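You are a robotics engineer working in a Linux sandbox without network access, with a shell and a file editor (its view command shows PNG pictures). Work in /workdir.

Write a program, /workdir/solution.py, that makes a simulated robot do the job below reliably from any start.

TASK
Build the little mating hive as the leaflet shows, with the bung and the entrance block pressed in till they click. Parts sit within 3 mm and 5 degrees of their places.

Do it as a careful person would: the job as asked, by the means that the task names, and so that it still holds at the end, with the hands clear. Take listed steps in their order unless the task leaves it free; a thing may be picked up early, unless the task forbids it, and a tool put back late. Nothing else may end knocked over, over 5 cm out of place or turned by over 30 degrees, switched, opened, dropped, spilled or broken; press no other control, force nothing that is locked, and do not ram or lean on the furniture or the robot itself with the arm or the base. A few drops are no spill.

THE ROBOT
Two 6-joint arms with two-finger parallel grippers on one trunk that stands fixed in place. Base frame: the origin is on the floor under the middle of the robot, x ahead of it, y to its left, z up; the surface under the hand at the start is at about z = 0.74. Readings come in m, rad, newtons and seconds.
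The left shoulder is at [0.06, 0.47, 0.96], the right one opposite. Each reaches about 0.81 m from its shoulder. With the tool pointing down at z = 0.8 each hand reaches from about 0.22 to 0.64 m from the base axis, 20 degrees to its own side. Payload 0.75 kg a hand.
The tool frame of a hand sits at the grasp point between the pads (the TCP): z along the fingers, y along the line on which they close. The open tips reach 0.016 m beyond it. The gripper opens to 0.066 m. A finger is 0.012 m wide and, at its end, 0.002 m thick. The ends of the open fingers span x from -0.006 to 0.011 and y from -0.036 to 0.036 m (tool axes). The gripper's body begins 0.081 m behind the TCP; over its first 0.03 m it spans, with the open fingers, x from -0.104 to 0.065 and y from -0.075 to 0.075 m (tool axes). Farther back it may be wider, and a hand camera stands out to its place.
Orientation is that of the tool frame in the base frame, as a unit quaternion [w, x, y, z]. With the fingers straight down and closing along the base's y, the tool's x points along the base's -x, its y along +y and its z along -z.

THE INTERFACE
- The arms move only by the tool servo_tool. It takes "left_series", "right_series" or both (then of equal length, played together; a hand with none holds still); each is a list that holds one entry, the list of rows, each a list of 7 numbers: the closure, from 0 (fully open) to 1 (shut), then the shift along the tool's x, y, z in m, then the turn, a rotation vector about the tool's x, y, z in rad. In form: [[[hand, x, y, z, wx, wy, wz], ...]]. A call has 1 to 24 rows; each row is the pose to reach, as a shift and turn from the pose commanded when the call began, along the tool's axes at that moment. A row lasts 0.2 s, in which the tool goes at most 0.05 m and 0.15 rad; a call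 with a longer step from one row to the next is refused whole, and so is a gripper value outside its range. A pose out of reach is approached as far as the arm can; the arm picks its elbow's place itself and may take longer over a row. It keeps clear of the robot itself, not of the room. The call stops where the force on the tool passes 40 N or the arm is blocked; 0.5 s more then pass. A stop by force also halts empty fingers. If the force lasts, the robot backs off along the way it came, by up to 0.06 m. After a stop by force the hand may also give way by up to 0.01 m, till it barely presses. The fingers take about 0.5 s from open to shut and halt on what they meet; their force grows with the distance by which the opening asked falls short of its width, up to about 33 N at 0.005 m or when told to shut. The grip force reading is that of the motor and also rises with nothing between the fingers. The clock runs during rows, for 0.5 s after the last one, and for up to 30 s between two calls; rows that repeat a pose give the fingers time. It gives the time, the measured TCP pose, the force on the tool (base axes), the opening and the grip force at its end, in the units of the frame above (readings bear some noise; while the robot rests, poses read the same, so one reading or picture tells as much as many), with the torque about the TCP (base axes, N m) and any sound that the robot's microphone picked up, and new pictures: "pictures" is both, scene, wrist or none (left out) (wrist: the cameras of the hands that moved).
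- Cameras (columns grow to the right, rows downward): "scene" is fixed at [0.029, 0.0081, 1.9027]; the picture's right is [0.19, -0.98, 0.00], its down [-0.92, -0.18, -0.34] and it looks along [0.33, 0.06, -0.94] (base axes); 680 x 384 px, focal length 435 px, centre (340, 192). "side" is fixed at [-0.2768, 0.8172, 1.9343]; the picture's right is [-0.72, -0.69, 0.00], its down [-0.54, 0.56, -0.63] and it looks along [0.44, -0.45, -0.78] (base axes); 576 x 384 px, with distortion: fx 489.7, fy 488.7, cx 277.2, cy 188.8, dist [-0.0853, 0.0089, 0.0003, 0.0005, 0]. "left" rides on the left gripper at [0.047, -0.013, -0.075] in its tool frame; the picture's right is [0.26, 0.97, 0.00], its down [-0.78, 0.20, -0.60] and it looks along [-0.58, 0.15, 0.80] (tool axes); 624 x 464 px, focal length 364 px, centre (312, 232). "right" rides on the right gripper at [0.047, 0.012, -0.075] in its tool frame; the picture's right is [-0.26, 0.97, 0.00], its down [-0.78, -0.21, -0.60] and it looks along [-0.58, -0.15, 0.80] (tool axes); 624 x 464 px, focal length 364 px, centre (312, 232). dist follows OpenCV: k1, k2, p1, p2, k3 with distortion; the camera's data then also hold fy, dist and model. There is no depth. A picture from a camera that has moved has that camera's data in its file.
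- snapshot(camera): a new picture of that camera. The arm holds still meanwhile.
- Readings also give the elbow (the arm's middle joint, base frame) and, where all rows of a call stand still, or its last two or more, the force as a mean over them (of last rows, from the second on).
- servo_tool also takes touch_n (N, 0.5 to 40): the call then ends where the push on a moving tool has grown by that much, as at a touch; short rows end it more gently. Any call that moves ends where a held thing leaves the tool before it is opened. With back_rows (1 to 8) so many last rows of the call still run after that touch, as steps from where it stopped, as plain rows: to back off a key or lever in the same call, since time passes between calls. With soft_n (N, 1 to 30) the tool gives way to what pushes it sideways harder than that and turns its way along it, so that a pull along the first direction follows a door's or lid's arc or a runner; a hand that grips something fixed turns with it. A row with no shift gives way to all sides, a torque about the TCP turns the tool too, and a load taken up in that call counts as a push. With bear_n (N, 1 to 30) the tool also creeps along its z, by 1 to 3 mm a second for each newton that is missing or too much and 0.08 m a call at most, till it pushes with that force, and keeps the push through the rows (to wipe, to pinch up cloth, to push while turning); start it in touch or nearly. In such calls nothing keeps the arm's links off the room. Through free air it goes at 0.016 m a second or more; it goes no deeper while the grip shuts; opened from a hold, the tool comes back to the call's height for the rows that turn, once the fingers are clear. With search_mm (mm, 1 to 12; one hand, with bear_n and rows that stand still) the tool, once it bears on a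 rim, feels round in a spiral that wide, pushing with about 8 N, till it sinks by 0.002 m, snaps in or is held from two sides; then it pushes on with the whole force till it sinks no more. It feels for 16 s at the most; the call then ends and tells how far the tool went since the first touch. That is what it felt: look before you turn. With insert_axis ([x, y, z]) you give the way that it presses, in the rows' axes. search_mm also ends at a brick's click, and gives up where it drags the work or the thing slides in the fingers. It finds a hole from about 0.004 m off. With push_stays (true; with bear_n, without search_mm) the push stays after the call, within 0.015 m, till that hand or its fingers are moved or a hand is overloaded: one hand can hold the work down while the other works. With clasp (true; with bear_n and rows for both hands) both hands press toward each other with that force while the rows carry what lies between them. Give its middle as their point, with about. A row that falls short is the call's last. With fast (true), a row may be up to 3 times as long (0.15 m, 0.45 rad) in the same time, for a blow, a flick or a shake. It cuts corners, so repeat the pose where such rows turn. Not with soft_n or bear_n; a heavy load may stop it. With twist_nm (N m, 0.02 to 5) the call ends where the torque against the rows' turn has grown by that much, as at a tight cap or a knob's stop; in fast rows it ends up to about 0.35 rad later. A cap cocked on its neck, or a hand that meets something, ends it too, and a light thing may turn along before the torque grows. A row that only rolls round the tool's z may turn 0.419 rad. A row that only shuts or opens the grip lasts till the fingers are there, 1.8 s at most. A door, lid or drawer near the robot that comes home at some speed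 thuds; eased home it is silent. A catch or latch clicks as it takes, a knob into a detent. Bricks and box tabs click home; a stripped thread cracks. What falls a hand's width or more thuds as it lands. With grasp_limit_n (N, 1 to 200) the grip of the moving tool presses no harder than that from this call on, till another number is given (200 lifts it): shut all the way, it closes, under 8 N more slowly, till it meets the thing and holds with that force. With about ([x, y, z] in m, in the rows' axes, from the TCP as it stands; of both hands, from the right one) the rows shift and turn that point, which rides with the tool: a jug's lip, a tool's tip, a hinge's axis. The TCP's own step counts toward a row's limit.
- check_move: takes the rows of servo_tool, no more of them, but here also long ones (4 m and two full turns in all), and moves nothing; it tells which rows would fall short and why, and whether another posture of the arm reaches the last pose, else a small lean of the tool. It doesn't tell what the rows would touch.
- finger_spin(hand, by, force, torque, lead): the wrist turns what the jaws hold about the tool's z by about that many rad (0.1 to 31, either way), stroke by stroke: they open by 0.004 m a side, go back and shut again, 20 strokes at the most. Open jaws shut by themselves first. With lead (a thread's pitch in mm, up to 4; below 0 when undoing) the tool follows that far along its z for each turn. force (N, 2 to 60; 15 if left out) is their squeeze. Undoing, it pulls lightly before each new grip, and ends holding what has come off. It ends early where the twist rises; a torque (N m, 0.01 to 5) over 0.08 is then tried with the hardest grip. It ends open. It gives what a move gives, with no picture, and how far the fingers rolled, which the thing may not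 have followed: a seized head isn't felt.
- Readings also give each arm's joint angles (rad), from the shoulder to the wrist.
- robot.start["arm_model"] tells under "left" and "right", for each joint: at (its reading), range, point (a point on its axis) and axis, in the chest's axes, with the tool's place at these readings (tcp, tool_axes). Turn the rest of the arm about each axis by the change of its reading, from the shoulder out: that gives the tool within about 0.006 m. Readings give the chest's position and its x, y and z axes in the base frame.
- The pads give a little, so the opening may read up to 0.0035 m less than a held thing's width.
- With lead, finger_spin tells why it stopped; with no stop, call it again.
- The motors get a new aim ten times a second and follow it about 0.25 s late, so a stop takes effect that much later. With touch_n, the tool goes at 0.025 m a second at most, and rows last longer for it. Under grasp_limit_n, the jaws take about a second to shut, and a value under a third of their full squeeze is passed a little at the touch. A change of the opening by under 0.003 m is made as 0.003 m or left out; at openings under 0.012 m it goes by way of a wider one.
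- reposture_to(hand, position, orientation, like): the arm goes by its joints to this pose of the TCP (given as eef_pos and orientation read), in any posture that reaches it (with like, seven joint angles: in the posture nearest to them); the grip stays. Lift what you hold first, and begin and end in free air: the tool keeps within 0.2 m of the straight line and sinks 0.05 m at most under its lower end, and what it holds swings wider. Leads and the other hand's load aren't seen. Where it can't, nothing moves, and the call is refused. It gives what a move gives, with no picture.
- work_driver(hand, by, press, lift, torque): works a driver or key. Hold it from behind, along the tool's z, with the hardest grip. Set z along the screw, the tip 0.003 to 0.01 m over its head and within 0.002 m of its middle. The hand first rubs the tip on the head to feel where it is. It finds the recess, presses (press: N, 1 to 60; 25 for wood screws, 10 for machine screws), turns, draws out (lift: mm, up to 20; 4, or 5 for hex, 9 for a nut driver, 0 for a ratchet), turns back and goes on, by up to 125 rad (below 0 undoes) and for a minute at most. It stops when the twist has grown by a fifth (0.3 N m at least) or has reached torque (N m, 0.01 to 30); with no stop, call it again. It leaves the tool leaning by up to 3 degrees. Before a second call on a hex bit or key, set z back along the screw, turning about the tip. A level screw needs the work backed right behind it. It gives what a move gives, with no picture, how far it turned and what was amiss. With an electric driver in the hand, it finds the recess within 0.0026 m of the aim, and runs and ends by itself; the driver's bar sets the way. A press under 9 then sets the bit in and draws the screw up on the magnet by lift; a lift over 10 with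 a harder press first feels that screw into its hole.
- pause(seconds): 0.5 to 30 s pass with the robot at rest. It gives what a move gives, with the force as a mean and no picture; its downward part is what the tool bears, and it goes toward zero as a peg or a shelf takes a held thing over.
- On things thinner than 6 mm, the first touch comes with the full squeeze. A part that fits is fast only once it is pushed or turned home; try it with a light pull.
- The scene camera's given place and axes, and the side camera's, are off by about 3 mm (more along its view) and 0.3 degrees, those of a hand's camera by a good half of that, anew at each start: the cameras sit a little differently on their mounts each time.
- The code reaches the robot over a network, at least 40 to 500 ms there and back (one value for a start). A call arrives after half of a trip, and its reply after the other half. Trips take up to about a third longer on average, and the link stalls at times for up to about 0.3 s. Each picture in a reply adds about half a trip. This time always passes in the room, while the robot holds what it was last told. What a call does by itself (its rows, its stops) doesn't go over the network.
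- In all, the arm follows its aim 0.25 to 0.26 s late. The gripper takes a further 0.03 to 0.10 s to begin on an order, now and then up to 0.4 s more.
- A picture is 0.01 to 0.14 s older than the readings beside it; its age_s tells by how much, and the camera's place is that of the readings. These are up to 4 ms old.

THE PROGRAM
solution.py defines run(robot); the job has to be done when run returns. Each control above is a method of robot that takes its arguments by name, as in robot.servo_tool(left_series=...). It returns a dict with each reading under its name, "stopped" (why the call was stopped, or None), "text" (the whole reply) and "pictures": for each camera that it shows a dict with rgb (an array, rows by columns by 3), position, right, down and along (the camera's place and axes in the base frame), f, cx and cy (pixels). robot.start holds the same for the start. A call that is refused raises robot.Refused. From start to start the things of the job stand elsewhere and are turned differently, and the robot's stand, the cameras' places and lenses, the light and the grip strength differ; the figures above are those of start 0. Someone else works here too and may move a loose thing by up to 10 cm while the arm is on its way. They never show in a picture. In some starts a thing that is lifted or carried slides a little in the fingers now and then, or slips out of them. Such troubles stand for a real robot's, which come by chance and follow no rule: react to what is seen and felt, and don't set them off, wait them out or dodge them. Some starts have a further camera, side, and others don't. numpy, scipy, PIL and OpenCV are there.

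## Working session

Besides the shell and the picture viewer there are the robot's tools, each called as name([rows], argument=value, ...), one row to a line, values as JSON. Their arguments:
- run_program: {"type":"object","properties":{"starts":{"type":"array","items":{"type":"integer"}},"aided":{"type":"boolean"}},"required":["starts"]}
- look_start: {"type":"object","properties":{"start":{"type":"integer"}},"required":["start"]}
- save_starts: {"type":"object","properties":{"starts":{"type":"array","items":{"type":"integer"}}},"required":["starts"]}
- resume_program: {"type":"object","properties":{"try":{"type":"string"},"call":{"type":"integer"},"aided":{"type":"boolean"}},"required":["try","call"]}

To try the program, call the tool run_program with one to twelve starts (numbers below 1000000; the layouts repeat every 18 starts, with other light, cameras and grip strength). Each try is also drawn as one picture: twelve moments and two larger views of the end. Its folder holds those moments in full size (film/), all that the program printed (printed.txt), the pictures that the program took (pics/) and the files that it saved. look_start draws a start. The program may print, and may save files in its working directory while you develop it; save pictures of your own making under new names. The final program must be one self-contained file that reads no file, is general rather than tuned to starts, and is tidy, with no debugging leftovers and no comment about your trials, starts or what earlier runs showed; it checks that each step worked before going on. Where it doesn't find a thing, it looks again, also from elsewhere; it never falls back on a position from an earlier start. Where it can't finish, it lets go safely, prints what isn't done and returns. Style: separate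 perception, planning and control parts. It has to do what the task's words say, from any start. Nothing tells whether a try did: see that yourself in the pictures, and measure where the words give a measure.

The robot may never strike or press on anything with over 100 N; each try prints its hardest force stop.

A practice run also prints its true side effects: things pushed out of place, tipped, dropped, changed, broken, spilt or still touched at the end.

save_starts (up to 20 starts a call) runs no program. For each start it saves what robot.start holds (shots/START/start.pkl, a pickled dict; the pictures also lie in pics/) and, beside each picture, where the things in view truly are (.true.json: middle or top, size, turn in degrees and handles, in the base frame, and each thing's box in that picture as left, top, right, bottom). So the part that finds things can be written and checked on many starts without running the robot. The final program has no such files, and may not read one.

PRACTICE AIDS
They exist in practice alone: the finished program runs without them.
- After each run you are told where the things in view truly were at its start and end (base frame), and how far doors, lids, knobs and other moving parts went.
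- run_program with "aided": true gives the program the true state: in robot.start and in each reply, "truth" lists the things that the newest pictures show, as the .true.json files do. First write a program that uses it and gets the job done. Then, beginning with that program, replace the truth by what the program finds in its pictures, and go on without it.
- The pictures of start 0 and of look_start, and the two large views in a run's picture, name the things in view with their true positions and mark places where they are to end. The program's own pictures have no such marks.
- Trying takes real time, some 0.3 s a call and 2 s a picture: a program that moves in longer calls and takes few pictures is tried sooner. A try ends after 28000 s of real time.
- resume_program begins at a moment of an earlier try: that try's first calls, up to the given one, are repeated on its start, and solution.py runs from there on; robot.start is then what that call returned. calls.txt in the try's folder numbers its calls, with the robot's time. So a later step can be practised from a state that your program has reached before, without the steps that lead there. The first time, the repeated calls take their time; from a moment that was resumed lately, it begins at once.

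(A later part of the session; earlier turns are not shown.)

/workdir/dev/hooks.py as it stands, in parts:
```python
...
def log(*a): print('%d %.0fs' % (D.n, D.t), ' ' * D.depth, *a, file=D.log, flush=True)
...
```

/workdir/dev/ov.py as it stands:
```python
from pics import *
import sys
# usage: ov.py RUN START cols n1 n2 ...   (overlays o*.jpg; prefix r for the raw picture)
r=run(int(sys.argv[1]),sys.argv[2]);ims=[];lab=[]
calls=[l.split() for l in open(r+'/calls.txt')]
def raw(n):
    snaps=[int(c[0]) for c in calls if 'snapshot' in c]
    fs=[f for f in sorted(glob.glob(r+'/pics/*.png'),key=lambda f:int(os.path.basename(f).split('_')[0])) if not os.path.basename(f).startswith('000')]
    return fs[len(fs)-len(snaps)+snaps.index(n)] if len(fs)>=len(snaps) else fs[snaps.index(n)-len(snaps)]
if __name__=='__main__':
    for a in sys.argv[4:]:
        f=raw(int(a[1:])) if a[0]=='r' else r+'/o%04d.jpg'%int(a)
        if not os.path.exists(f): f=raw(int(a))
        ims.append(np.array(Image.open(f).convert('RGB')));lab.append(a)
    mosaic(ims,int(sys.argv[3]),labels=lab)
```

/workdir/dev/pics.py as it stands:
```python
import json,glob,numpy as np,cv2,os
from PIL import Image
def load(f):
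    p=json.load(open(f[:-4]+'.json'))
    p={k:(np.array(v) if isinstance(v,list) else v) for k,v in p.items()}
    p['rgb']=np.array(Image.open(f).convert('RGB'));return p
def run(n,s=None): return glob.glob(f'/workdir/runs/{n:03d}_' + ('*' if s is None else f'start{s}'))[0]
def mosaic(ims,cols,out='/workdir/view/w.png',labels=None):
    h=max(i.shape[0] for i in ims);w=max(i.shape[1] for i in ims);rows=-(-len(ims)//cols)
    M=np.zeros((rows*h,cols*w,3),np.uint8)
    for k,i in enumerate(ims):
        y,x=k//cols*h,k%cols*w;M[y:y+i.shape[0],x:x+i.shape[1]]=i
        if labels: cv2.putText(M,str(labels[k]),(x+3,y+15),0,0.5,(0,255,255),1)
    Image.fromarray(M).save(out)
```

```bash
cd /workdir; cat dev/src/45_plans.py
```

```text
# Where the fingers grip and where they end, in the tool frame.
PAD, TIP = mm(3, 0, 12), mm(3, 0, 16)


def tightness(gap, least, ample):
    """The cost of a narrow gap."""
    return np.where(gap < least, np.inf, np.maximum(ample - gap, 0) / (ample - least))


class Grips:
    """The ways to hold a kind of part: tool poses in its frame, and what each one costs.

    pads: (x, y, z, cost) of the point between the fingertips, in millimetres.
    headings: turns of the closing line from the part's y; leans: turns about that line.
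    """

    def __init__(self, kind, width, pads, headings, leans, best_lean=0):
        self.width, self.tools, self.costs = width / 1000, [], []
        self.opening = self.width + (0.03 if kind == 'floor' else 0.014)
        body = skin(gripper_boxes(self.opening)[np.r_[3:6, 9:17]])
        for (*pad, cost), heading, lean, flip in itertools.product(pads, headings, leans, (0, np.pi)):
            tool = (mm(*pad) @ turn(2, np.radians(heading)) @ turn(1, np.radians(lean))
                    @ turn(2, flip) @ DOWN @ inverse(PAD))
            if box_distance(apply(tool, body), SHAPES[kind].bulk).min() > 0.003:
                self.tools.append(tool)
                self.costs.append(cost + 0.25 * ((lean - best_lean) / 30) ** 2)
        self.tools, self.costs = np.array(self.tools), np.array(self.costs)

    def nearest(self, tool):
        """The number of the grip that is most like a tool pose."""
        return np.linalg.norm(((self.tools - tool) @ PAD)[:, :3] * [0.03, 0.03, 0.03, 1], axis=(1, 2)).argmin()

    def pair_costs(self):
        """What it costs to have two grips at once, by the gap between the hands."""
        boxes, pads = gripper_boxes(self.opening), self.tools @ PAD
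        points, gaps = skin(boxes[np.r_[1:6, 12:17]], 0.03), np.zeros((len(pads), len(pads)))
        for tool, pad, row in zip(self.tools, pads, gaps):
            apart = (np.linalg.norm((pads - pad)[:, :3, 3], axis=1) > 0.02) & (pads[:, :3, 2] @ pad[:3, 2] < 0.7)
            apart &= ((pads - pad)[:, :3, 3] * (pads - pad)[:, :3, 2]).sum(1) < 0
            row[apart] = box_distance(apply(inverse(tool) @ self.tools[apart], points), boxes).min(1, initial=1)
        return tightness(np.minimum(gaps, gaps.T), 0.007, 0.016)


BAR_PADS = [(0, y, -9 if abs(y) > 30 else -7, abs(y) / 30) for y in (-43, -22, -12, 0, 12, 22, 43)]
GRIPS = {kind: Grips(kind, *rest) for kind, *rest in [
    ('floor', 26, [(107 * i, 60 * j, 122, 0) for i, j in CORNERS], (0, 90), range(-40, 41, 10)),
    ('back wall', 17, [(4, -4, 77, 0)], (0,), range(-30, 31, 10)),
    ('front wall', 17, [(4, 4, 77, 0)], (0,), range(-30, 31, 10)),
    ('end wall', 9, [(0, 0, 80, 0)], (0,), range(-24, 25, 8)),
    ('block', 48, [(0, -9, 9, 0)], (90,), range(-40, 41, 8)),
    ('feeder', 6, [(0, 0, 84, 0)], (0,), range(-16, 17, 8)),
    ('excluder', 12, BAR_PADS, (90,), range(-55, 56, 11)),
    ('frame', 16, BAR_PADS, (90,), range(-55, 56, 11)),
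    ('crown', 17, [(0, 0, 15, 0)], (0,), range(-30, 31, 10)),
    ('bung', 31.5, [(0, 0, 13.5, 0)], range(0, 180, 30), range(-20, 21, 10)),
    ('roof', 22, [(x, 0, 37, abs(x) / 25) for x in range(-45, 46, 15)], (0,), range(-40, 41, 10)),
]}

# The heights over its place at which a part can catch on a rim, and how many of its turns look alike.
GATES = {'back wall': [0.124], 'front wall': [0.124], 'end wall': [0.124], 'block': [0.0], 'feeder': [0.1, 0.0],
         'excluder': [0.099, 0.016], 'frame': [0.092, 0.016], 'crown': [0.024], 'bung': [0.0073], 'roof': [0.018]}
ALIKE = {'end wall': 2, 'feeder': 2, 'excluder': 2, 'frame': 2, 'roof': 2, 'bung': 12}


def list_braces():
    """Tool poses, in the floor's frame, that set the shut fingertips against the back wall."""
    height, heading, lean, roll = (a.ravel() for a in np.meshgrid(
        [50, 65, 80], np.radians(range(-40, 41, 10)), np.radians(range(40, 81, 10)), np.arange(4) * np.pi / 2))
    tools = mm(0, 65.3, height) @ turn(2, heading) @ turn(0, -lean) @ turn(2, roll) @ DOWN @ inverse(TIP)
    points = apply(tools, skin(gripper_boxes(0)[np.r_[2:6, 8:17]], 0.012))
    hive = np.r_[SHAPES['floor'].bulk, [[(-0.1, 0.1), (-0.0643, 0.0643), (0, 0.116)]]]
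    gaps = np.array([min(box_distance(some, hive).min(), some[:, 2].min() - 0.01) for some in points])
    costs = 0.3 * tightness(gaps, 0.0, 0.004) + (height - 50) / 100
    return tools[np.isfinite(costs)], costs[np.isfinite(costs)]


BRACES, BRACE_COSTS = list_braces()


def places_of(thing):
    """The poses on the floor in which a part is in its place."""
    count = ALIKE.get(thing.kind, 1)
    return PLACES[thing.name] @ turn(2, 2 * np.pi * np.arange(count) / count)


def misfit(thing, at):
    """How far a pose on the floor is from a part's place, as a share of what is accepted."""
    middle = shift(*thing.shape.bounds.mean(1))
    offsets = [to_vector(inverse(place @ middle) @ at @ middle) for place in places_of(thing)]
    return min(max(np.linalg.norm(off[:3]) / 0.0026, np.linalg.norm(off[3:]) / 0.07) for off in offsets)


def effort(kin, tools, rise=0.0):
    """The worse of the strains at a tool pose and some way above it."""
    cost = strain(kin.inverse(tools))
    return np.maximum(cost, strain(kin.inverse(shift(z=rise) @ tools))) if rise else cost


@functools.cache
def crowding_costs(name):
    """What each grip on a part costs at its place, among the parts that go in before it."""
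    step = list(PLACES).index(name)
    grips = GRIPS[LEAFLET[step][1]]
    gaps = []
    for _, kind, place in [(None, 'floor', np.eye(4))] + LEAFLET[:step]:
        loose = kind == 'feeder'
        boxes = gripper_boxes(grips.width + (0.008 if loose else 0.002))
        points = np.r_[skin(boxes, 0.015), skin(boxes[np.r_[0:3, 6:9]], 0.004)]
        points = apply(inverse(place) @ PLACES[name] @ grips.tools, points)
        gaps.append(box_distance(points, SHAPES[kind].bulk).min(1) - 0.003 * loose)
    return grips.costs + 0.5 * tightness(np.min(gaps, axis=0), 0.0005, 0.004)


def fitting_costs(kin, thing, floors):
    """For each pose of the floor and each grip, what it costs to fit a part."""
    tools = places_of(thing)[:, None] @ GRIPS[thing.kind].tools
    cost = effort(kin, floors[..., None, None, :, :] @ tools, GATES[thing.kind][0] + 0.02)
    return cost.min(-2) + crowding_costs(thing.name)


def picking_costs(world, hand, thing, station=None):
    """For each grip, what it costs to lift a part from where it is, and the tool's pose in its frame.

    Where the arm falls short, the tool may be tipped; the part then swings into line as it is lifted.
    """
    grips, at = GRIPS[thing.kind], world.pose(thing)
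    tilts = np.radians([0, -6, 6, -12, 12, -17, 17, -22, 22])
    depth = thing.shape.bounds[2, 1] - (grips.tools[0] @ PAD)[2, 3]
    tools = (shift(z=grips.width / 2 * np.abs(np.sin(tilts))) @ grips.tools[:, None] @ PAD
             @ turn(0, tilts) @ shift(y=-depth / 2 * np.sin(tilts)) @ inverse(PAD))
    cost = effort(hand.kin, at @ tools, 0.03) + (tilts / np.radians(12)) ** 2 + 0.4 * (tilts != 0)
    tools = tools[np.arange(len(tools)), cost.argmin(1)]
    gaps = hand_room(world, hand, thing, station).tool_clearance(at @ tools)
    return cost.min(1) + 0.3 * tightness(gaps, 0.0005, 0.005), tools


def hand_room(world, hand, thing, station=None):
    """The room for an open hand that takes a thing or lets it go, with the hive at its station if given."""
    skip = [thing] + [world['floor']] * (station is not None)
    room = Room(world, hand, skip, GRIPS[thing.kind].opening, held=[], other_arm=False)
    if station is not None:
        room.obstacles.append((inverse(station), SHAPES['floor'].bounds[None]))
    return room


def cheapest(costs, limit=60):
    """The indices of the lowest finite costs, in their order."""
    order = np.argsort(costs, axis=None)[:limit]
    return [np.unravel_index(k, costs.shape) for k in order if np.isfinite(costs.flat[k])]


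def meeting_costs(world, thing, offers):
    """What passing a part on costs for each of the right hand's grips, of the left's, and each pose."""
    left, right = (world.hands[name] for name in HANDS)
    grips = GRIPS[thing.kind]
    x, y, yaw = np.meshgrid([0.3, 0.36, 0.42], [-0.12, -0.04, 0.04], np.radians(np.arange(0, 360, 15)))
    poses = (shift(x, y, 0.92 - thing.shape.bounds[2, 0]) @ turn(2, yaw)).reshape(-1, 4, 4)
    taking = (effort(left.kin, poses @ grips.tools[:, None], 0.04)
              + fitting_costs(left.kin, thing, world.pose(world['floor']))[:, None])
    giving = effort(right.kin, poses @ grips.tools[offers, None], 0.04)
    return giving[:, None] + grips.pair_costs[offers, :, None] + taking, poses


def footprint(boxes, step=0.024):
    """Points spread over the ground that some boxes cover."""
    flat = np.array(boxes)
    flat[:, 2] = 0
    return np.unique(skin(flat, step), axis=0)


class GapMap:
    """The distance over the table to the nearest of some boxes, given as (pose, boxes)."""

    CELL, ORIGIN, SIZE = 0.004, np.array([0.0, -0.6]), (250, 370)

    def __init__(self, obstacles):
        free = np.ones(self.SIZE, 'u1')
        for at, boxes in obstacles:
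            for xs, ys, _ in boxes:
                corners = apply(at, np.c_[xs[[0, 0, 1, 1]], ys[[0, 1, 1, 0]], np.zeros(4)])
                cv2.fillConvexPoly(free, self.cells(corners)[:, ::-1].copy(), 0)
        self.gaps = self.CELL * (cv2.distanceTransform(free, cv2.DIST_L2, 5)
                                 - cv2.distanceTransform(1 - free, cv2.DIST_L2, 5))

    def cells(self, points):
        return np.round((points[..., :2] - self.ORIGIN) / self.CELL).astype('i4')

    def gap(self, poses, points):
        """The least distance of some points, for each pose of their frame."""
        cells = np.clip(self.cells(apply(poses, points)), 0, np.subtract(self.SIZE, 1))
        return self.gaps[cells[..., 0], cells[..., 1]].min(-1)


class Floorplan:
    """The floor's cheapest way over the table to a station where the left arm can fit every part."""

    XS, YS = np.arange(0.32, 0.68, 0.02), np.arange(-0.06, 0.38, 0.02)
    YAWS = np.radians(np.arange(-180, 180, 15))
    MOVABLE = {'crown': 0.9, 'feeder': 0.3, 'block': 0.3, 'bung': 0.3}
    BASE = SHAPES['floor'].bulk[:2]
    PORCH = np.array([[(-0.07, 0.07), (-0.205, 0.17), (0, 0)]])

    def __init__(self, world):
        self.world = world
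        self.poses = on_table(*np.meshgrid(self.XS, self.YS, self.YAWS, indexing='ij'))
        away = np.linalg.norm(self.poses[..., :2, 3] - world.hands['left'].kin.shoulder[:2], axis=-1)
        near = (away > 0.39) & (away < 0.55)
        self.work = np.full(near.shape, np.inf)
        self.work[near] = np.concatenate([self.work_cost(some) for some in np.array_split(self.poses[near], 24)])

    def movable(self):
        return [self.world[name] for name in self.MOVABLE if self.world[name] in self.world.lying()]

    def work_cost(self, floors):
        world = self.world
        names = ('back wall', 'left wall', 'right wall', 'front wall', 'block', 'feeder')
        cost = sum(fitting_costs(world.hands['left'].kin, world[name], floors).min(-1) for name in names)
        bracing = effort(world.hands['right'].kin, floors[..., None, :, :] @ BRACES) + BRACE_COSTS
        return np.minimum(cost + bracing.min(-1), 50)

    def crowding(self, floors):
        """What passing through a pose costs, and what staying there does."""
        world = self.world
        base, porch = footprint(self.BASE, 0.03), footprint(self.PORCH, 0.036)
        fixed = [(world.pose(thing), thing.shape.bulk) for thing in world.lying()
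                 if thing.name not in ('floor', *self.MOVABLE)]
        fixed = GapMap(fixed + [(np.eye(4), np.array([ROBOT_BOXES[0]] + world.keep_out))])
        gap = fixed.gap(floors, base)
        outside = np.maximum(world.front_edge + 0.005 - apply(floors, base)[..., 0].min(-1), 0)
        passing = 0.15 * (np.maximum(0.027 - gap, 0) / 0.015) ** 3 + (outside / 0.04) ** 2
        gap = np.minimum(gap, fixed.gap(floors, porch) + 0.005)
        staying = 0.3 * (np.maximum(0.032 - gap, 0) / 0.015) ** 3 + (outside / 0.025) ** 2
        for thing in self.movable():
            in_way = GapMap([(world.pose(thing), thing.shape.bulk)]).gap(floors, base) < 0.018
            passing = passing + self.MOVABLE[thing.name] / 6 * in_way
            staying = staying + self.MOVABLE[thing.name] * in_way
        return passing, staying

    def plan(self):
        """The poses from here to the station, and how much going there gains over staying."""
        here = self.world.pose(self.world['floor'])
        passing, staying = self.crowding(self.poses)
        value = self.work + staying
        moves = [m for m in itertools.product((-1, 0, 1), repeat=3) if any(m)]
        choice = np.full(value.shape, -1)
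        for _ in range(30):
            ahead = np.pad(np.pad(value + passing, [(1, 1), (1, 1), (0, 0)], constant_values=np.inf),
                           [(0, 0), (0, 0), (1, 1)], 'wrap')
            for number, move in enumerate(moves):
                cost = np.roll(ahead, np.negative(move), (0, 1, 2))[1:-1, 1:-1, 1:-1]
                cost = cost + 0.03 * np.linalg.norm(np.multiply(move, [1, 1, 2]))
                choice[cost < value] = number
                value = np.minimum(value, cost)
        cell = np.array([np.abs(self.XS - here[0, 3]).argmin(), np.abs(self.YS - here[1, 3]).argmin(),
                         np.abs(wrap(self.YAWS - yaw_of(here))).argmin()])
        way = []
        while choice[tuple(cell)] >= 0:
            cell = (cell + moves[choice[tuple(cell)]]) % value.shape
            way.append(self.poses[tuple(cell)])
        way = np.array(way or [self.poses[tuple(cell)]])
        return way, float(self.work_cost(here) + self.crowding(here)[1] - value[tuple(cell)])

    @classmethod
    def swept(cls, way, thing):
        """The ground that a thing has to leave to the floor, and to the hand that fits the block."""
        tall = thing.shape.bounds[2, 1] > 0.05
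        return GapMap([(at, cls.BASE) for at in way] + [(way[-1], cls.PORCH)] * int(tall))


def plan_stroke(world, way):
    """The grip on a post that draws the floor farthest along its way, and the poses it goes through."""
    floor, hand, grips = world['floor'], world.hands['left'], GRIPS['floor']
    here = world.pose(floor)
    turned = np.abs(np.cumsum(wrap(np.diff(yaw_of(np.r_[here[None], way])))))
    poses = np.r_[here[None], way[:max(np.searchsorted(np.maximum.accumulate(turned), 1.15), 1)]]
    tools = poses @ grips.tools[:, None]
    cost = np.maximum.accumulate(effort(hand.kin, tools, 0.04), axis=1)[:, 1:]
    pull = (poses[1:, :2, 3] - here[:2, 3]) @ (tools[:, 0, :2, 3] - here[:2, 3]).T
    cost = cost + grips.costs[:, None] - 0.5 * np.arange(len(poses) - 1) - 30 * pull.T
    room = hand_room(world, hand, floor)
    for k, last in cheapest(cost):
        if room.tool_clearance(tools[k, :last + 2]).min() > 0.012:
            return grips.tools[k], poses[1:last + 2]
    raise Trouble('no post of the floor can be reached')


def free_places(world, thing, alike=1):
    """The poses on the table where there is room for a part, and what setting it there costs."""
    x, y, yaw = np.meshgrid(np.arange(0.22, 0.62, 0.02), np.arange(-0.3, 0.72, 0.02),
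                            np.radians(np.arange(0, 360 / alike, 30)))
    poses = on_table(x, y, yaw).reshape(-1, 4, 4) @ shift(z=-thing.shape.bounds[2, 0])
    points = footprint(thing.shape.bulk, 0.04)
    gap = GapMap([(world.pose(other), other.shape.bulk)
                  for other in world.lying() if other is not thing]).gap(poses, points)
    cost = 0.4 * tightness(gap, 0.018, 0.05) + np.linalg.norm(poses[:, :2, 3] - world.pose(thing)[:2, 3], axis=1)
    xs, ys, _ = apply(poses, points).T
    keep = np.isfinite(cost) & (xs.min(0) > world.front_edge + 0.015) & (ys.max(0) < world.left_edge - 0.02)
    return poses[keep], cost[keep]


def plan_setting_down(world, thing):
    """The nearest free place on the table for a part that is in a hand."""
    hand, (poses, cost) = thing.parent, free_places(world, thing)
    tools, room = poses @ world.relative(hand, thing), Room(world, hand)
    for k, in cheapest(cost + effort(hand.kin, tools, 0.035), 300):
        if room.tool_clearance(shift(z=0.02) @ tools[k]) > 0.012:
            return poses[k]
    raise Trouble(f'no free place for the {thing.name}')


def plan_parking(world, thing, way):
    """Plans to set a part down off the floor's way, where the left hand can take it as it needs to.

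    If the left hand can't reach the part now, the right sets it where it can.
    Returns the hand, the grip's number, the tool's pose in the part's frame, and the part's new pose.
    """
    grips, left = GRIPS[thing.kind], world.hands['left']
    hand, (picking, tools) = left, picking_costs(world, left, thing)
    if picking.min() > 3:
        other = picking_costs(world, world.other(left), thing)
        if other[0].min() < picking.min():
            hand, (picking, tools) = world.other(left), other
    poses, cost = free_places(world, thing, ALIKE.get(thing.kind, 1))
    unfit = np.inf if hand is left else 4
    gap = Floorplan.swept(way, thing).gap(poses, footprint(thing.shape.bulk, 0.04))
    cost += np.minimum(0.5 * tightness(gap, 0.025, 0.05), unfit)
    poses, cost = poses[np.isfinite(cost)], cost[np.isfinite(cost)]
    fitting = fitting_costs(left.kin, thing, way[-1])
    later = effort(left.kin, poses[:, None] @ grips.tools, 0.03)
    downs = effort(hand.kin, poses[:, None] @ grips.tools, 0.03) + grips.costs + picking
    spare = unfit + 3 * later.min(1)
    later += fitting - fitting.min()
    now, then = hand_room(world, hand, thing), hand_room(world, left, thing, way[-1])
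    order = np.argsort(cost + downs.min(1) + np.minimum(later.min(1), spare))
    for some in np.array_split(order, len(order) // 150 + 1):
        down, up = downs[some].argmin(1), later[some].argmin(1)
        raised = shift(z=0.015) @ poses[some]
        total = later[some, up] + tightness(then.tool_clearance(raised @ grips.tools[up]), 0.01, 0.016)
        total = np.minimum(np.where(total < 2, total, np.inf), spare[some]) + cost[some] + downs[some, down]
        total += tightness(now.tool_clearance(raised @ grips.tools[down]), 0.01, 0.016)
        for k, in cheapest(total, 1):
            return hand, down[k], tools[down[k]], poses[some[k]]
    raise Trouble(f'no free place for the {thing.name}')


def is_in_way(world, thing, way, margin):
    return Floorplan.swept(way, thing).gap(world.pose(thing), footprint(thing.shape.bulk)) < margin


def is_awkward(world, thing, station):
    """Whether a part is where the left hand can't well take it as its place asks."""
    left = world.hands['left']
    fitting = fitting_costs(left.kin, thing, station)
    picking = picking_costs(world, left, thing, station if thing.parent is None else None)[0]
    return not (picking + fitting).min() < fitting.min() + 3


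def plan_view(hand, room, points, distance, height, beside, avoid, opening):
    """A posture from which a hand's camera has some points in view, past its own fingers.

    distance and height (the angle over the table) are those wished for; `beside` is a
    posture to keep near, `avoid` are postures that have been tried.
    """
    far, rise, around, roll, nod = (a.ravel() for a in np.meshgrid(
        distance * np.array([1, 1.25, 1.55]), np.radians([28, 38, 50, 62, 76]),
        np.radians(np.arange(0, 360, 15)), np.radians(np.arange(0, 360, 30)), [-0.12, -0.3]))
    cameras = (shift(*points.mean(0)) @ turn(2, around) @ turn(1, np.pi / 2 - rise) @ shift(z=far)
               @ turn(0, np.pi) @ turn(2, roll) @ turn(0, nod))
    tools = cameras @ inverse(hand.camera)
    q = hand.kin.inverse(tools)
    seen = hand.sees(apply(inverse(tools), points).reshape(-1, 3), opening).reshape(len(q), -1)
    cost = (strain(q) + 2 * (far / distance - 1) + 2 * (rise - height) ** 2 + 0.1 * q[:, 3] ** 2 - nod
            + 3 * (1 - seen.mean(1)) + 1.5 * np.linalg.norm((q - beside) * JOINT_REACH, axis=1))
    for tried in avoid:
        cost += 3 * (np.linalg.norm(cameras[:, :3, 3] - (hand.kin.forward(tried) @ hand.camera)[:3, 3],
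                                    axis=1) < 0.1)
    order = [k for k, in cheapest(np.nan_to_num(cost, nan=np.inf, posinf=np.inf), 1500)]
    for some in np.array_split(order, 75):
        clear = some[room.clearance(q[some]) > 0.032] if len(some) else []
        if len(clear):
            return q[clear[0]]
    raise Trouble(f'the {hand.name} camera finds no place to look from')
```

```bash
cd /workdir; sed -n '/^484 856s  *offer/,$p' runs/026_start16/log.txt | grep -E "offset|TROUBLE|recover|set_down|!!|END|held|build|glance" | sed 's/  */ /g' | cut -c1-130 | head -70; cat runs/026_start16/printed.txt | tail -12
```

```text
487 859s offset [ 3.1 1.2 5.4 -0.6 -8.9 -9.8]
496 866s offset [-4.3 0.5 2. -0.5 16. -1.8]
499 868s held moved [ 1.7 0.7 0.3 -0.6 -2.2 11.7] w 5.0
499 868s offset [ 1.5 0. 7.1 -1.9 2.4 -2.8]
508 876s offset [ -3.1 0.3 0.6 -9.5 10.6 -16.8]
511 878s offset [-1.4 2.3 8.2 10.9 2.8 -0.3]
520 886s offset [-4.2 0.3 0.4 -5.3 10.3 -3. ]
523 888s offset [-0.8 1.2 8.4 5.4 4.2 2.6]
532 895s offset [-4.1 1.7 1. 0.1 14.9 -7.4]
535 898s offset [ 0.6 0.1 6.4 -7. -0.8 -7. ]
544 905s offset [ -2.3 0.4 0.8 -7.6 5.2 -17.8]
544 905s TROUBLE in build the feeder does not go in
544 905s CHECKPOINT recover
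544 905s recover
556 937s glance floor 0.52 ~7/1, rack 0.69 ~10/180, holder 0.49 ~3/-0, crown 0.55 ~10/-0, bung 0.80 ~11/165, roof 0.84 ~0/-0
568 972s build feeder
572 982s held moved [ -2.6 0.2 -2.1 5.2 -14.5 -4.9] w 5.0
572 982s offset [ 1.9 -0.6 134.4 1.3 8. -10.4]
575 985s offset [ -1. -0.1 107.6 -2.1 -0. -9.6]
584 993s offset [ 0.6 -0.8 89.8 -5.4 -5.9 4.5]
587 999s offset [ 3.5 -1.5 6.8 -2.9 -14.7 -2.8]
596 1006s held moved [ -0.2 -0.1 0.1 6.7 -20.1 -0.4] w 5.0
596 1006s offset [ -5.5 2.1 4.6 7.2 34. -15.3]
599 1009s offset [ 2.8 -0.8 6.4 3.5 -8.2 11.3]
608 1017s offset [-4.1 0.6 3. -1.1 14. -2.5]
611 1019s offset [ 2.8 1.3 5.7 0.2 -6.4 4.8]
620 1026s held moved [ -0.3 -0.1 -0.4 6.4 -24.3 0.7] w 5.0
620 1026s offset [ -7. 2.2 2.9 7. 43.8 -15.3]
623 1029s offset [ 0.4 -1.3 6. -7.7 -3.6 9.3]
632 1037s offset [-3.6 1.3 1.1 1.4 0.4 -6.8]
635 1039s offset [ 2. 0.4 7.3 3.1 -4.5 4.4]
644 1046s held moved [ -0.1 -0. -0.2 2.7 -20.3 -0.1] w 5.0
644 1046s offset [-4.7 0.4 2.9 2.4 35. -5.7]
647 1049s offset [ 1. 0.6 8.6 -6.5 -3.8 -0.4]
656 1058s offset [ -2.4 2.1 1.8 2.5 4.7 -15.9]
656 1058s TROUBLE in build the feeder does not go in
656 1058s CHECKPOINT recover
656 1058s recover
663 1078s build feeder
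669 1091s held moved [-1. 0.3 -0.1 -3.3 42.9 -9. ] w 5.0
669 1091s offset [ 7.7 -3.7 127.8 -14.1 -49.9 -2.3]
672 1094s offset [ 0.4 0.6 106.7 -1. 1.6 -11.6]
681 1101s offset [ -0.9 -0.1 92.3 -12.3 -1.3 3.9]
684 1107s offset [ 3.7 -1.1 7.6 4.2 -11.1 -8. ]
693 1115s offset [-4.3 2.7 4.1 16.9 17. -7.3]
696 1117s offset [ 2. -0.8 7.2 8.8 -6.7 13.5]
705 1125s offset [-3.9 2.4 4.2 13.2 17.4 -0.9]
708 1127s offset [ 3.7 -0.3 7.1 -0.7 -9.3 0.4]
717 1135s offset [-4.1 2.5 3.4 11.7 15.2 1.1]
720 1137s offset [ 2.6 1.6 6.4 -1.5 -5.7 -6.2]
729 1145s offset [-4.2 2.2 3.4 7.6 19.9 0.3]
732 1147s offset [ 2.3 -2.4 5.3 -11.4 -6.9 -2.3]
741 1155s offset [-3.4 0.2 2. 0.8 14.1 -3.5]
744 1157s held moved [-1.6 -0.8 -1.1 4.3 0.7 -9.7] w 5.0
744 1157s offset [ 0.1 1.7 9.1 15.3 0.1 3.9]
753 1165s offset [-5.6 2. 3.1 13.9 16.8 0.1]
753 1165s TROUBLE in build the feeder does not go in
753 1165s CHECKPOINT recover
753 1165s recover
765 1201s glance floor 0.52 ~10/0, rack 0.68 ~10/180, holder 0.49 ~3/-0, crown 0.57 ~14/-0, bung 0.81 ~11/-105, roof 0.83 ~0/-0
777 1236s set_down left feeder
780 1244s held moved [ 2.2 0. 1.8 -4.2 10. 8.6] w 5.0
789 1267s END cpu 158 ['feeder', 'excluder', 'frame 1', 'frame 2', 'frame 3', 'frame 4', 'crown', 'bung', 'roof']
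the block is not in its place.
no clear way for the arm.
the hive is not seen.
the hive is not seen.
the feeder does not go in.
the feeder does not go in.
the feeder does not go in.
Stopping: it has been tried often enough.
Not done: feeder, excluder, frame 1, frame 2, frame 3, frame 4, crown, bung, roof.
```

View /workdir/runs/026_start16/film/11_1267s.png

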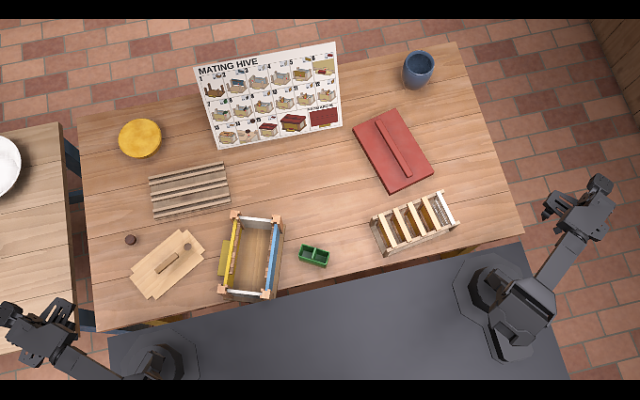

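```bash
cd /workdir; sed -n '/build right wall/,$p' runs/026_start17/log.txt | grep -v "s-FAIL" | sed 's/  */ /g' | cut -c1-230 | head -60
```

```text
198 357s build right wall
199 357s glance roof 0.80 ~0/-0
199 357s sight right wall left
203 368s fit right wall [203] 0.82 chi 14/11 ri0.83x53 ra0.83x160 fr0.73x46 
203 368s pick left right wall
205 373s fit right wall [205] 0.94 chi 2/10 ri1.00x58 ra0.96x104 fr0.79x40 
208 377s close err [-1.2 0.4 -0.1 6.6 0.9 -0.8] lean 0 pad [ 0. 0. 80.] q [ 42 65 134 0 115 -96] width 7.8
211 381s fit right wall [211] 1.00 chi 0/4 ri1.00x32 
215 390s fit floor [214, 215] 0.93 chi 10/19 fl0.92x368 ba0.95x131 | 0.93x263 0.92x251 
215 390s fit right wall [214, 215] 0.94 chi 1/7 ri0.94x74 | 0.98x32 0.91x42 
215 390s offset [ 0.3 1.8 157.3 16.4 2.4 5.3]
215 390s offer 0.124 0.008
218 393s fit floor [217, 218] 0.93 chi 5/18 fl0.92x310 ba0.96x130 | 0.93x206 0.94x243 
218 393s fit right wall [217, 218] 0.92 chi 2/7 ri0.92x73 | 1.00x31 0.87x42 
218 393s offset [ -1.5 0.1 130.2 -3.3 7. -4.9]
227 401s fit floor [226, 227] 0.80 chi 24/16 fl0.74x289 ba0.91x116 | 0.80x175 0.79x239 
227 401s fit right wall [226, 227] 0.97 chi 13/7 ri0.97x73 | 1.00x33 0.95x40 
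227 401s held moved [ 0.3 -0. -0.4 9.8 -60.7 4.4] w 8.0
227 401s offset [ 0.5 0.2 119.9 -8.1 -62.9 -9.1]
227 401s offer 0.124 0.008
230 404s fit floor [229, 230] 0.91 chi 68/17 fl0.90x322 ba0.94x116 | 0.94x208 0.88x241 
230 404s fit right wall [229, 230] 0.87 chi 17/7 ri0.87x73 | 1.00x33 0.80x40 
230 404s offset [ -1. 0.8 131.9 -0.3 -7. -5.5]
239 412s fit floor [238, 239] 0.91 chi 6/16 fl0.88x304 ba0.97x106 | 0.93x182 0.89x237 
239 412s fit right wall [238, 239] 0.90 chi 9/7 ri0.90x68 | 1.00x32 0.84x36 
239 412s held moved [ -0.2 0.1 0.5 -0.1 -52.4 1.3] w 8.0
239 412s offset [ 3. 0.9 119.4 2.7 -52.6 -8.4]
239 412s offer 0.124 0.008
242 414s fit floor [241, 242] 0.93 chi 2/16 fl0.91x327 ba0.98x98 | 0.94x198 0.92x240 
242 414s fit right wall [241, 242] 0.82 chi 4/7 ri0.82x71 | 1.00x31 0.72x40 
242 414s offset [ -0.8 0.6 131.1 2.3 -4.1 3.6]
251 422s fit floor [250, 251] 0.90 chi 1/13 fl0.88x307 ba0.95x95 | 0.90x175 0.89x236 
251 422s fit right wall [250, 251] 0.97 chi 17/7 ri0.97x69 | 1.00x33 0.95x36 
251 422s held moved [ 0. -0.1 -0.9 3.5 -66.7 3.1] w 8.0
251 422s offset [ 5.1 0.9 120.2 -1.3 -67.4 -6.6]
251 422s offer 0.124 0.008
254 425s fit floor [253, 254] 0.92 chi 1/13 fl0.90x327 ba0.97x76 | 0.91x176 0.93x240 
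254 425s fit right wall [253, 254] 0.93 chi 4/7 ri0.93x73 | 1.00x33 0.89x40 
254 425s offset [ -0.1 -0.2 131.1 -3.2 -5.8 -2.1]
263 433s fit floor [262, 263] 0.90 chi 3/12 fl0.88x311 ba0.95x62 | 0.92x149 0.88x235 
263 433s fit right wall [262, 263] 0.88 chi 9/6 ri0.88x68 | 1.00x32 0.79x36 
263 433s held moved [ 0.2 0.1 1.1 -1. -52.4 -1.8] w 8.0
263 433s offset [ 1.3 1.9 118. 4.4 -48.4 2.6]
264 437s !! ['stops so far: 1, the hardest at 52 N', 'stopped in row 14 (left hand): the force on the tool passed its limit at 52 N (the readings are from after the stop); the commanded pose is now the measured one'] ('left', [0.2
264 437s TROUBLE in build stopped in row 14 (left hand): the force on the tool passed its limit at 52 N (the readings are from after the stop); the commanded pose is now the measured one
264 437s CHECKPOINT recover
264 437s recover
265 438s !! ['stops so far: 1, the hardest at 52 N']
266 440s !! ['stops so far: 1, the hardest at 52 N']
267 442s !! ['stops so far: 1, the hardest at 52 N']
268 447s !! ['stops so far: 1, the hardest at 52 N']
269 452s !! ['stops so far: 1, the hardest at 52 N']
269 452s CHECKPOINT right wall
269 452s build right wall
270 457s !! ['stops so far: 1, the hardest at 52 N']
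271 460s !! ['stops so far: 1, the hardest at 52 N']
272 463s !! ['stops so far: 1, the hardest at 52 N']
274 463s FAIL floor [273, 274] 0.44 chi 21/15 fl0.47x362 ba0.39x94 le0.16x20 | 0.48x220 0.40x256 
274 463s s-fit floor [273, 274] 0.91 chi 8/15 fl0.89x345 ba0.95x84 le1.00x21 | 0.88x206 0.94x244 =178
274 463s FAIL right wall [273] 0.57 chi 5/4 ri0.57x32 
```

```bash
cd /workdir; grep -v "s-FAIL" runs/026_start12/log.txt | sed 's/  */ /g' | cut -c1-200 | sed -n '14,70p'
```

```text
10 41s det floor 0.39 @491 176 -76
10 41s s-fit floor [10] 0.90 chi 2/6 fl0.90x362 =138
10 41s sight floor left
14 54s fit floor [14] 0.96 chi 2/6 fl0.96x339 
14 54s sight floor left
16 59s fit floor [16] 0.92 chi 2/6 fl0.92x375 
16 59s CHECKPOINT floor
16 59s bring_floor
17 59s glance rack 0.59 ~4/-2, holder 0.57 ~3/0, feeder 0.59 ~0/0, roof 0.75 @476 -205 -87
17 59s park_part feeder
17 59s sight feeder left
19 66s fit feeder [19] 0.99 chi 17/6 fe0.99x82 
19 66s pick left feeder
21 71s fit feeder [21] 0.94 chi 1/6 fe0.94x88 
23 73s fit feeder [23] 0.94 chi 2/6 fe0.94x87 
25 75s fit feeder [25] 0.94 chi 0/6 fe0.94x89 
28 80s close err [-0.8 0.1 -1.5 0.2 -1.7 -1.1] lean 16 pad [ 0. 0. 84.] q [130 75 119 -28 108 121] width 5.1
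31 82s fit feeder [31] 0.94 chi 5/6 fe0.94x87 
31 82s set_down left feeder
32 86s !! ['stopped in row 6 (left hand): the held thing left the tool; the commanded pose is now the measured one'] ('left', [0.3491, -0.0086, 0.9791], [0.7, -2.9, 0.3], 0.0)
32 86s TROUBLE in set_down stopped in row 6 (left hand): the held thing left the tool; the commanded pose is now the measured one
32 86s CHECKPOINT recover
32 86s recover
37 96s CHECKPOINT floor
37 96s bring_floor
37 96s find_fallen feeder
37 96s hunt feeder
40 105s det feeder 0.53 @317 -43 -173
40 105s sight feeder
44 121s FAIL feeder [44] 0.32 chi 7/6 fe0.32x67 
44 121s det feeder 0.47 @374 -76 3
46 126s FAIL feeder [46] 0.19 chi 0/6 fe0.19x74 
46 126s det feeder 0.40 @320 -61 3
48 131s FAIL feeder [48] 0.21 chi 4/6 fe0.21x79 
48 131s det feeder 0.41 @338 -73 173
48 131s det feeder 0.53 @317 -43 -173
48 131s sight feeder
50 134s FAIL feeder [50] 0.23 chi 2/6 fe0.23x84 
50 134s det feeder 0.41 @329 -67 -16
52 140s FAIL feeder [52] 0.20 chi 7/6 fe0.20x75 
52 140s det feeder 0.36 @323 -61 -167
54 144s FAIL feeder [54] 0.26 chi 7/6 fe0.26x72 
54 144s det feeder 0.52 @344 -76 -173
56 148s det feeder 0.52 @368 -70 -180
56 148s sight feeder
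58 152s FAIL feeder [58] 0.33 chi 8/6 fe0.33x78 
58 152s det feeder 0.42 ~13/-7
60 157s FAIL feeder [60] 0.40 chi 9/6 fe0.40x75 
60 157s det feeder 0.41 @347 -79 -180
62 162s FAIL feeder [62] 0.34 chi 3/6 fe0.34x81 
62 162s det feeder 0.39 @353 -43 -88
62 162s det feeder 0.52 @368 -70 -180
62 162s sight feeder
64 165s FAIL feeder [64] 0.33 chi 2/6 fe0.33x81 
64 165s det feeder 0.40 @353 -43 -88
66 170s FAIL feeder [66] 0.37 chi 11/6 fe0.37x72 
66 170s det feeder 0.41 @347 -79 -180
```

```bash
cd /workdir; sed -n '/^274 463s  *FAIL right wall/,$p' runs/026_start17/log.txt | grep -v "s-FAIL" | grep -v "\['stops so far: [0-9]*, the hardest at 52 N'\]$" | sed 's/  */ /g; s/stops so far: [0-9]*, the hardest at 52 N//; s/(the readings are from after the stop); the commanded pose is now the measured one//' | cut -c1-200 | head -50; cd dev;  python ov.py 26 17 3 226 227 262 263 273 274
```

```text
274 463s FAIL right wall [273] 0.57 chi 5/4 ri0.57x32 
274 463s s-fit right wall [273] 0.74 chi 7/5 ri0.74x32 =5
274 463s held moved [ -5.3 -0.1 1.4 -36. -438.4 19.2] w 7.8
274 463s offset [ 26. 1. 149.1 39.8 -416.9 -112.9]
274 463s offer 0.124 0.008
277 473s fit floor [276, 277] 0.89 chi 4/13 fl0.87x306 ba1.00x49 | 0.84x133 0.92x230 
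277 473s fit right wall [276] 0.75 chi 1/5 ri0.75x31 
277 473s held moved [ 0. 0. -1.1 0.9 -22.1 -1.4] w 7.8
277 473s offset [ 3.2 1. 143.5 8.7 -36.5 2.7]
286 481s fit floor [285, 286] 0.86 chi 4/12 fl0.85x281 ba0.99x29 | 0.79x116 0.90x199 
286 481s fit right wall [285] 0.83 chi 3/5 ri0.83x33 
286 481s held moved [ 0.1 0.3 -1.1 6.4 -25.1 -7.2] w 7.8
286 481s offset [ 4.8 1.6 120.5 5.3 -35.6 17.8]
286 481s offer 0.124 0.008
289 484s fit floor [288, 289] 0.89 chi 11/12 fl0.88x275 ba0.99x27 | 0.82x107 0.93x200 
289 484s fit right wall [288] 0.72 chi 2/5 ri0.72x32 
289 484s held moved [ -0.2 -0. -1. 1.2 -14.6 -2.4] w 7.8
289 484s offset [ 0.4 3. 128.6 5.3 -4.8 5.9]
298 491s fit floor [297, 298] 0.86 chi 3/12 fl0.84x273 ba1.00x24 | 0.74x110 0.93x190 
298 491s fit right wall [297] 0.80 chi 0/6 ri0.80x34 
298 491s held moved [ 0.9 0.1 0.4 2. -15.4 3.4] w 7.8
298 491s offset [ 2.4 1.4 118.8 10.7 -29.1 8.9]
299 494s !! ['left hand out of reach, approached as far as the arm can: row 5 (row 5: the arm would meet the other arm; short by 0.003 m and 0.0 rad)', '']
299 494s TROUBLE in build a move has fallen short
299 494s CHECKPOINT recover
299 494s recover
309 524s glance floor 0.58 ~6/0, rack 0.56 ~8/-0, holder 0.71 ~0/0, block 0.70 ~9/1, feeder 0.69 ~4/177, crown 0.59 ~3/-0, bung 0.81 ~10/172, roof 0.80 ~0/-0
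309 524s calibrate 0.15
309 524s sight floor right
312 535s fit floor [312] 0.92 chi 3/8 fl0.93x359 ba0.85x66 le1.00x17 
312 535s sight floor right
314 540s fit floor [314] 0.95 chi 7/9 fl0.95x317 ba0.96x83 le1.00x21 
314 540s sight floor left
319 552s fit floor [319] 0.76 chi 5/7 fl0.73x191 ba0.99x28 
319 552s sight floor left
321 556s fit floor [321] 0.85 chi 1/10 fl0.91x172 ba0.67x48 
321 556s CHECKPOINT right wall
321 556s build right wall
327 576s fit floor [326, 327] 0.93 chi 11/14 fl0.93x345 ba0.92x169 le0.98x20 | 0.92x138 0.94x396 
327 576s fit right wall [326] 0.87 chi 1/5 ri0.87x34 
327 576s held moved [ -0.3 -0.1 1.1 3. -5.3 -10.5] w 7.8
327 576s offset [ 0.2 6.2 166.3 20.2 39.8 6.9]
327 576s offer 0.124 0.008
330 579s fit floor [329, 330] 0.93 chi 5/13 fl0.93x313 ba0.93x184 le1.00x20 | 0.93x161 0.93x356 
330 579s fit right wall [329] 0.77 chi 0/5 ri0.77x34 
330 579s offset [ 1.9 2.5 122.7 20.8 -21. -1.8]
339 587s fit floor [338, 339] 0.93 chi 2/13 fl0.92x311 ba0.95x190 le0.96x22 | 0.95x163 0.92x360 
339 587s fit right wall [338] 0.72 chi 0/5 ri0.72x32 
339 587s offset [ 0.9 -2.1 115.4 0.8 -1.2 5.2]
341 594s !! ['', 'stopped in row 8 (left hand): the force on the tool passed its limit at 40 N '] ('left', [0.2317, 0.1449, 0.9208], [-1.9, -1.5, -0.3], 0.0078)
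```

View /workdir/view/w.png

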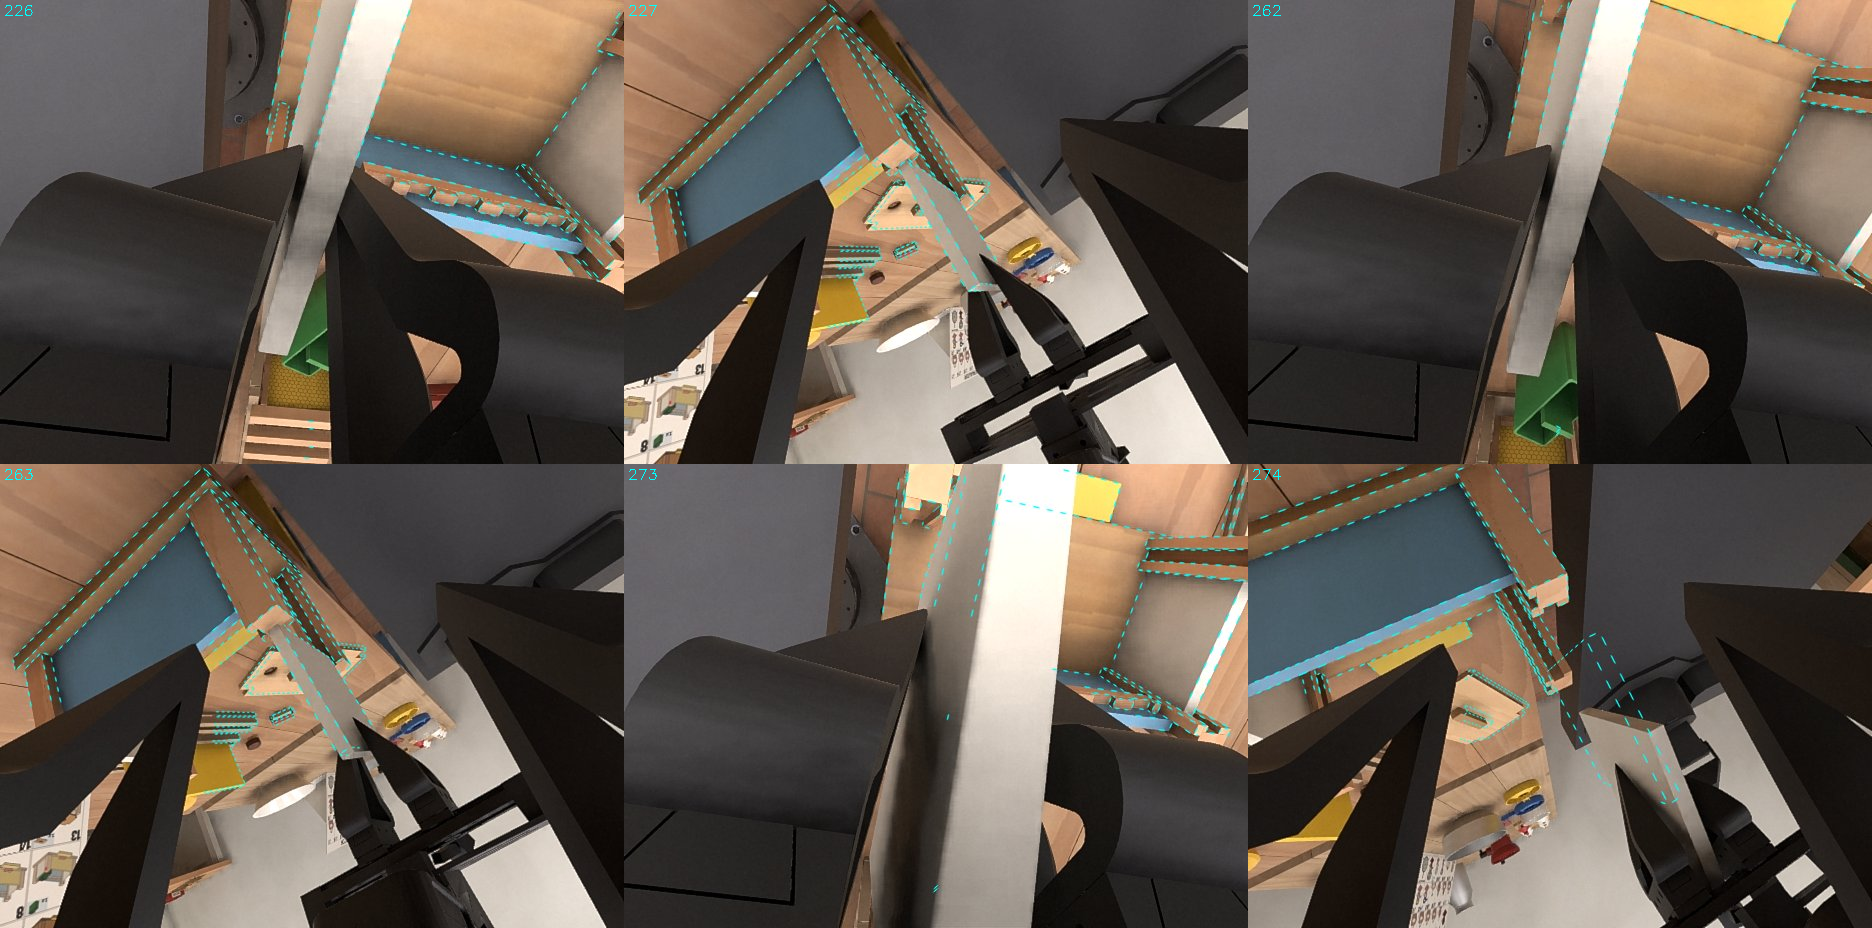

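```bash
cd /workdir/dev; cat > st_off.py <<'E'
import re,glob,sys,numpy as np,collections
runs=sys.argv[1].split(','); want=sys.argv[2] if len(sys.argv)>2 else 'wall'
cnt=collections.defaultdict(list)
for d in sorted(sum([glob.glob('/workdir/runs/%03d_start*/log.txt'%int(r)) for r in runs],[])):
    part=None; seq=collections.OrderedDict(); k=0
    for l in open(d):
        w=l.split()
        if len(w)<3: continue
        if w[2]=='build': part=' '.join(w[3:]); k=9
        if w[2]=='offer': k=0; gate=float(w[3])
        if w[2]=='offset':
            v=np.array(re.sub(r'[\[\]]',' ',' '.join(w[3:])).split(),float); k+=1
            if k==2: seq.setdefault(part,[]).append((gate,v))
    for p,s in seq.items():
        cnt[p].append(len(s))
        if want in p and len(s)>int(sys.argv[3] if len(sys.argv)>3 else 0): print(d.split('/')[-2][1:].replace('_start','/'),p,' | '.join('%.0f %.0f'%(v[2]-g*1e3,v[4]) if 'wall' in p else '%.0f: %.1f %.1f %.1f %.0f %.0f'%(g*1e3,*v[:5]) for g,v in s))
for p,c in cnt.items(): print(p,''.join(str(min(x,9)) for x in c))
E
python st_off.py 23,25,26 wall
```

```text
23/0 back wall -7 -4
23/0 left wall -9 -2
23/0 right wall -8 3
23/0 front wall -6 60 | -6 54 | -8 4
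23/4 back wall -2 -32 | -8 8
23/4 left wall -1 -2 | -8 3
23/4 right wall -12 -1
23/4 front wall -8 -81 | -8 -14
25/12 back wall -5 42 | -7 1
25/12 left wall -11 -1
25/12 right wall 0 3 | -8 0
25/12 front wall -8 3
25/2 back wall -9 -4
25/2 left wall -8 3
25/2 right wall -9 -26
25/2 front wall -8 -3
25/26 back wall -8 4
25/26 left wall -8 -2
25/26 right wall -7 -3
25/26 front wall -8 3
25/33 back wall -8 8
25/33 left wall -9 -1
25/33 right wall -8 7
25/33 front wall -8 1
25/6 back wall -5 66 | -11 2
25/6 left wall -9 2
25/6 right wall -10 1
25/6 front wall -5 53 | -6 61 | -5 61 | -8 -0
26/10 back wall -8 0
26/10 left wall -6 -4
26/10 right wall -8 2
26/10 front wall -9 0
26/11 back wall -8 -7
26/11 left wall -5 28
26/11 right wall -9 8
26/11 front wall -7 -0
26/14 back wall -8 45
26/14 left wall -0 -8 | -8 -0
26/14 right wall -7 -5
26/14 front wall -5 44 | -8 -2
26/16 back wall -4 4
26/16 left wall -7 4
26/16 right wall -9 5
26/16 front wall -5 54 | -8 7
26/17 back wall -7 -81 | -8 -8
26/17 left wall -6 -0
26/17 right wall -4 -63 | -5 -53 | -4 -67 | -6 -48 | -4 -36 | -5 -29 | -9 -1 | -9 -0 | -8 -7 | -9 -11
26/25 back wall -6 -66 | -8 8
26/25 left wall -6 1
26/25 right wall -8 3
26/25 front wall -8 -1
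26/3 back wall -5 60 | -7 4
26/3 left wall -6 -5
26/3 right wall -10 2
26/3 front wall -4 40 | -10 0
26/31 back wall -6 -0
26/31 left wall -1 8 | -7 -1
26/31 right wall -3 -50 | -4 -107 | -3 -36 | -2 -17 | -4 -70 | 0 -3 | -8 9
26/31 front wall -7 63 | -8 -4
back wall 122111211112221
left wall 121111111211112
right wall 112111111119117
front wall 32111141122122
feeder 22244232229223
excluder 2222222222222
frame 1 2222222222223
frame 2 222322222222
frame 3 222235222222
frame 4 222222222222
crown 112139111121
bung 111111111111
roof 11111111111
```

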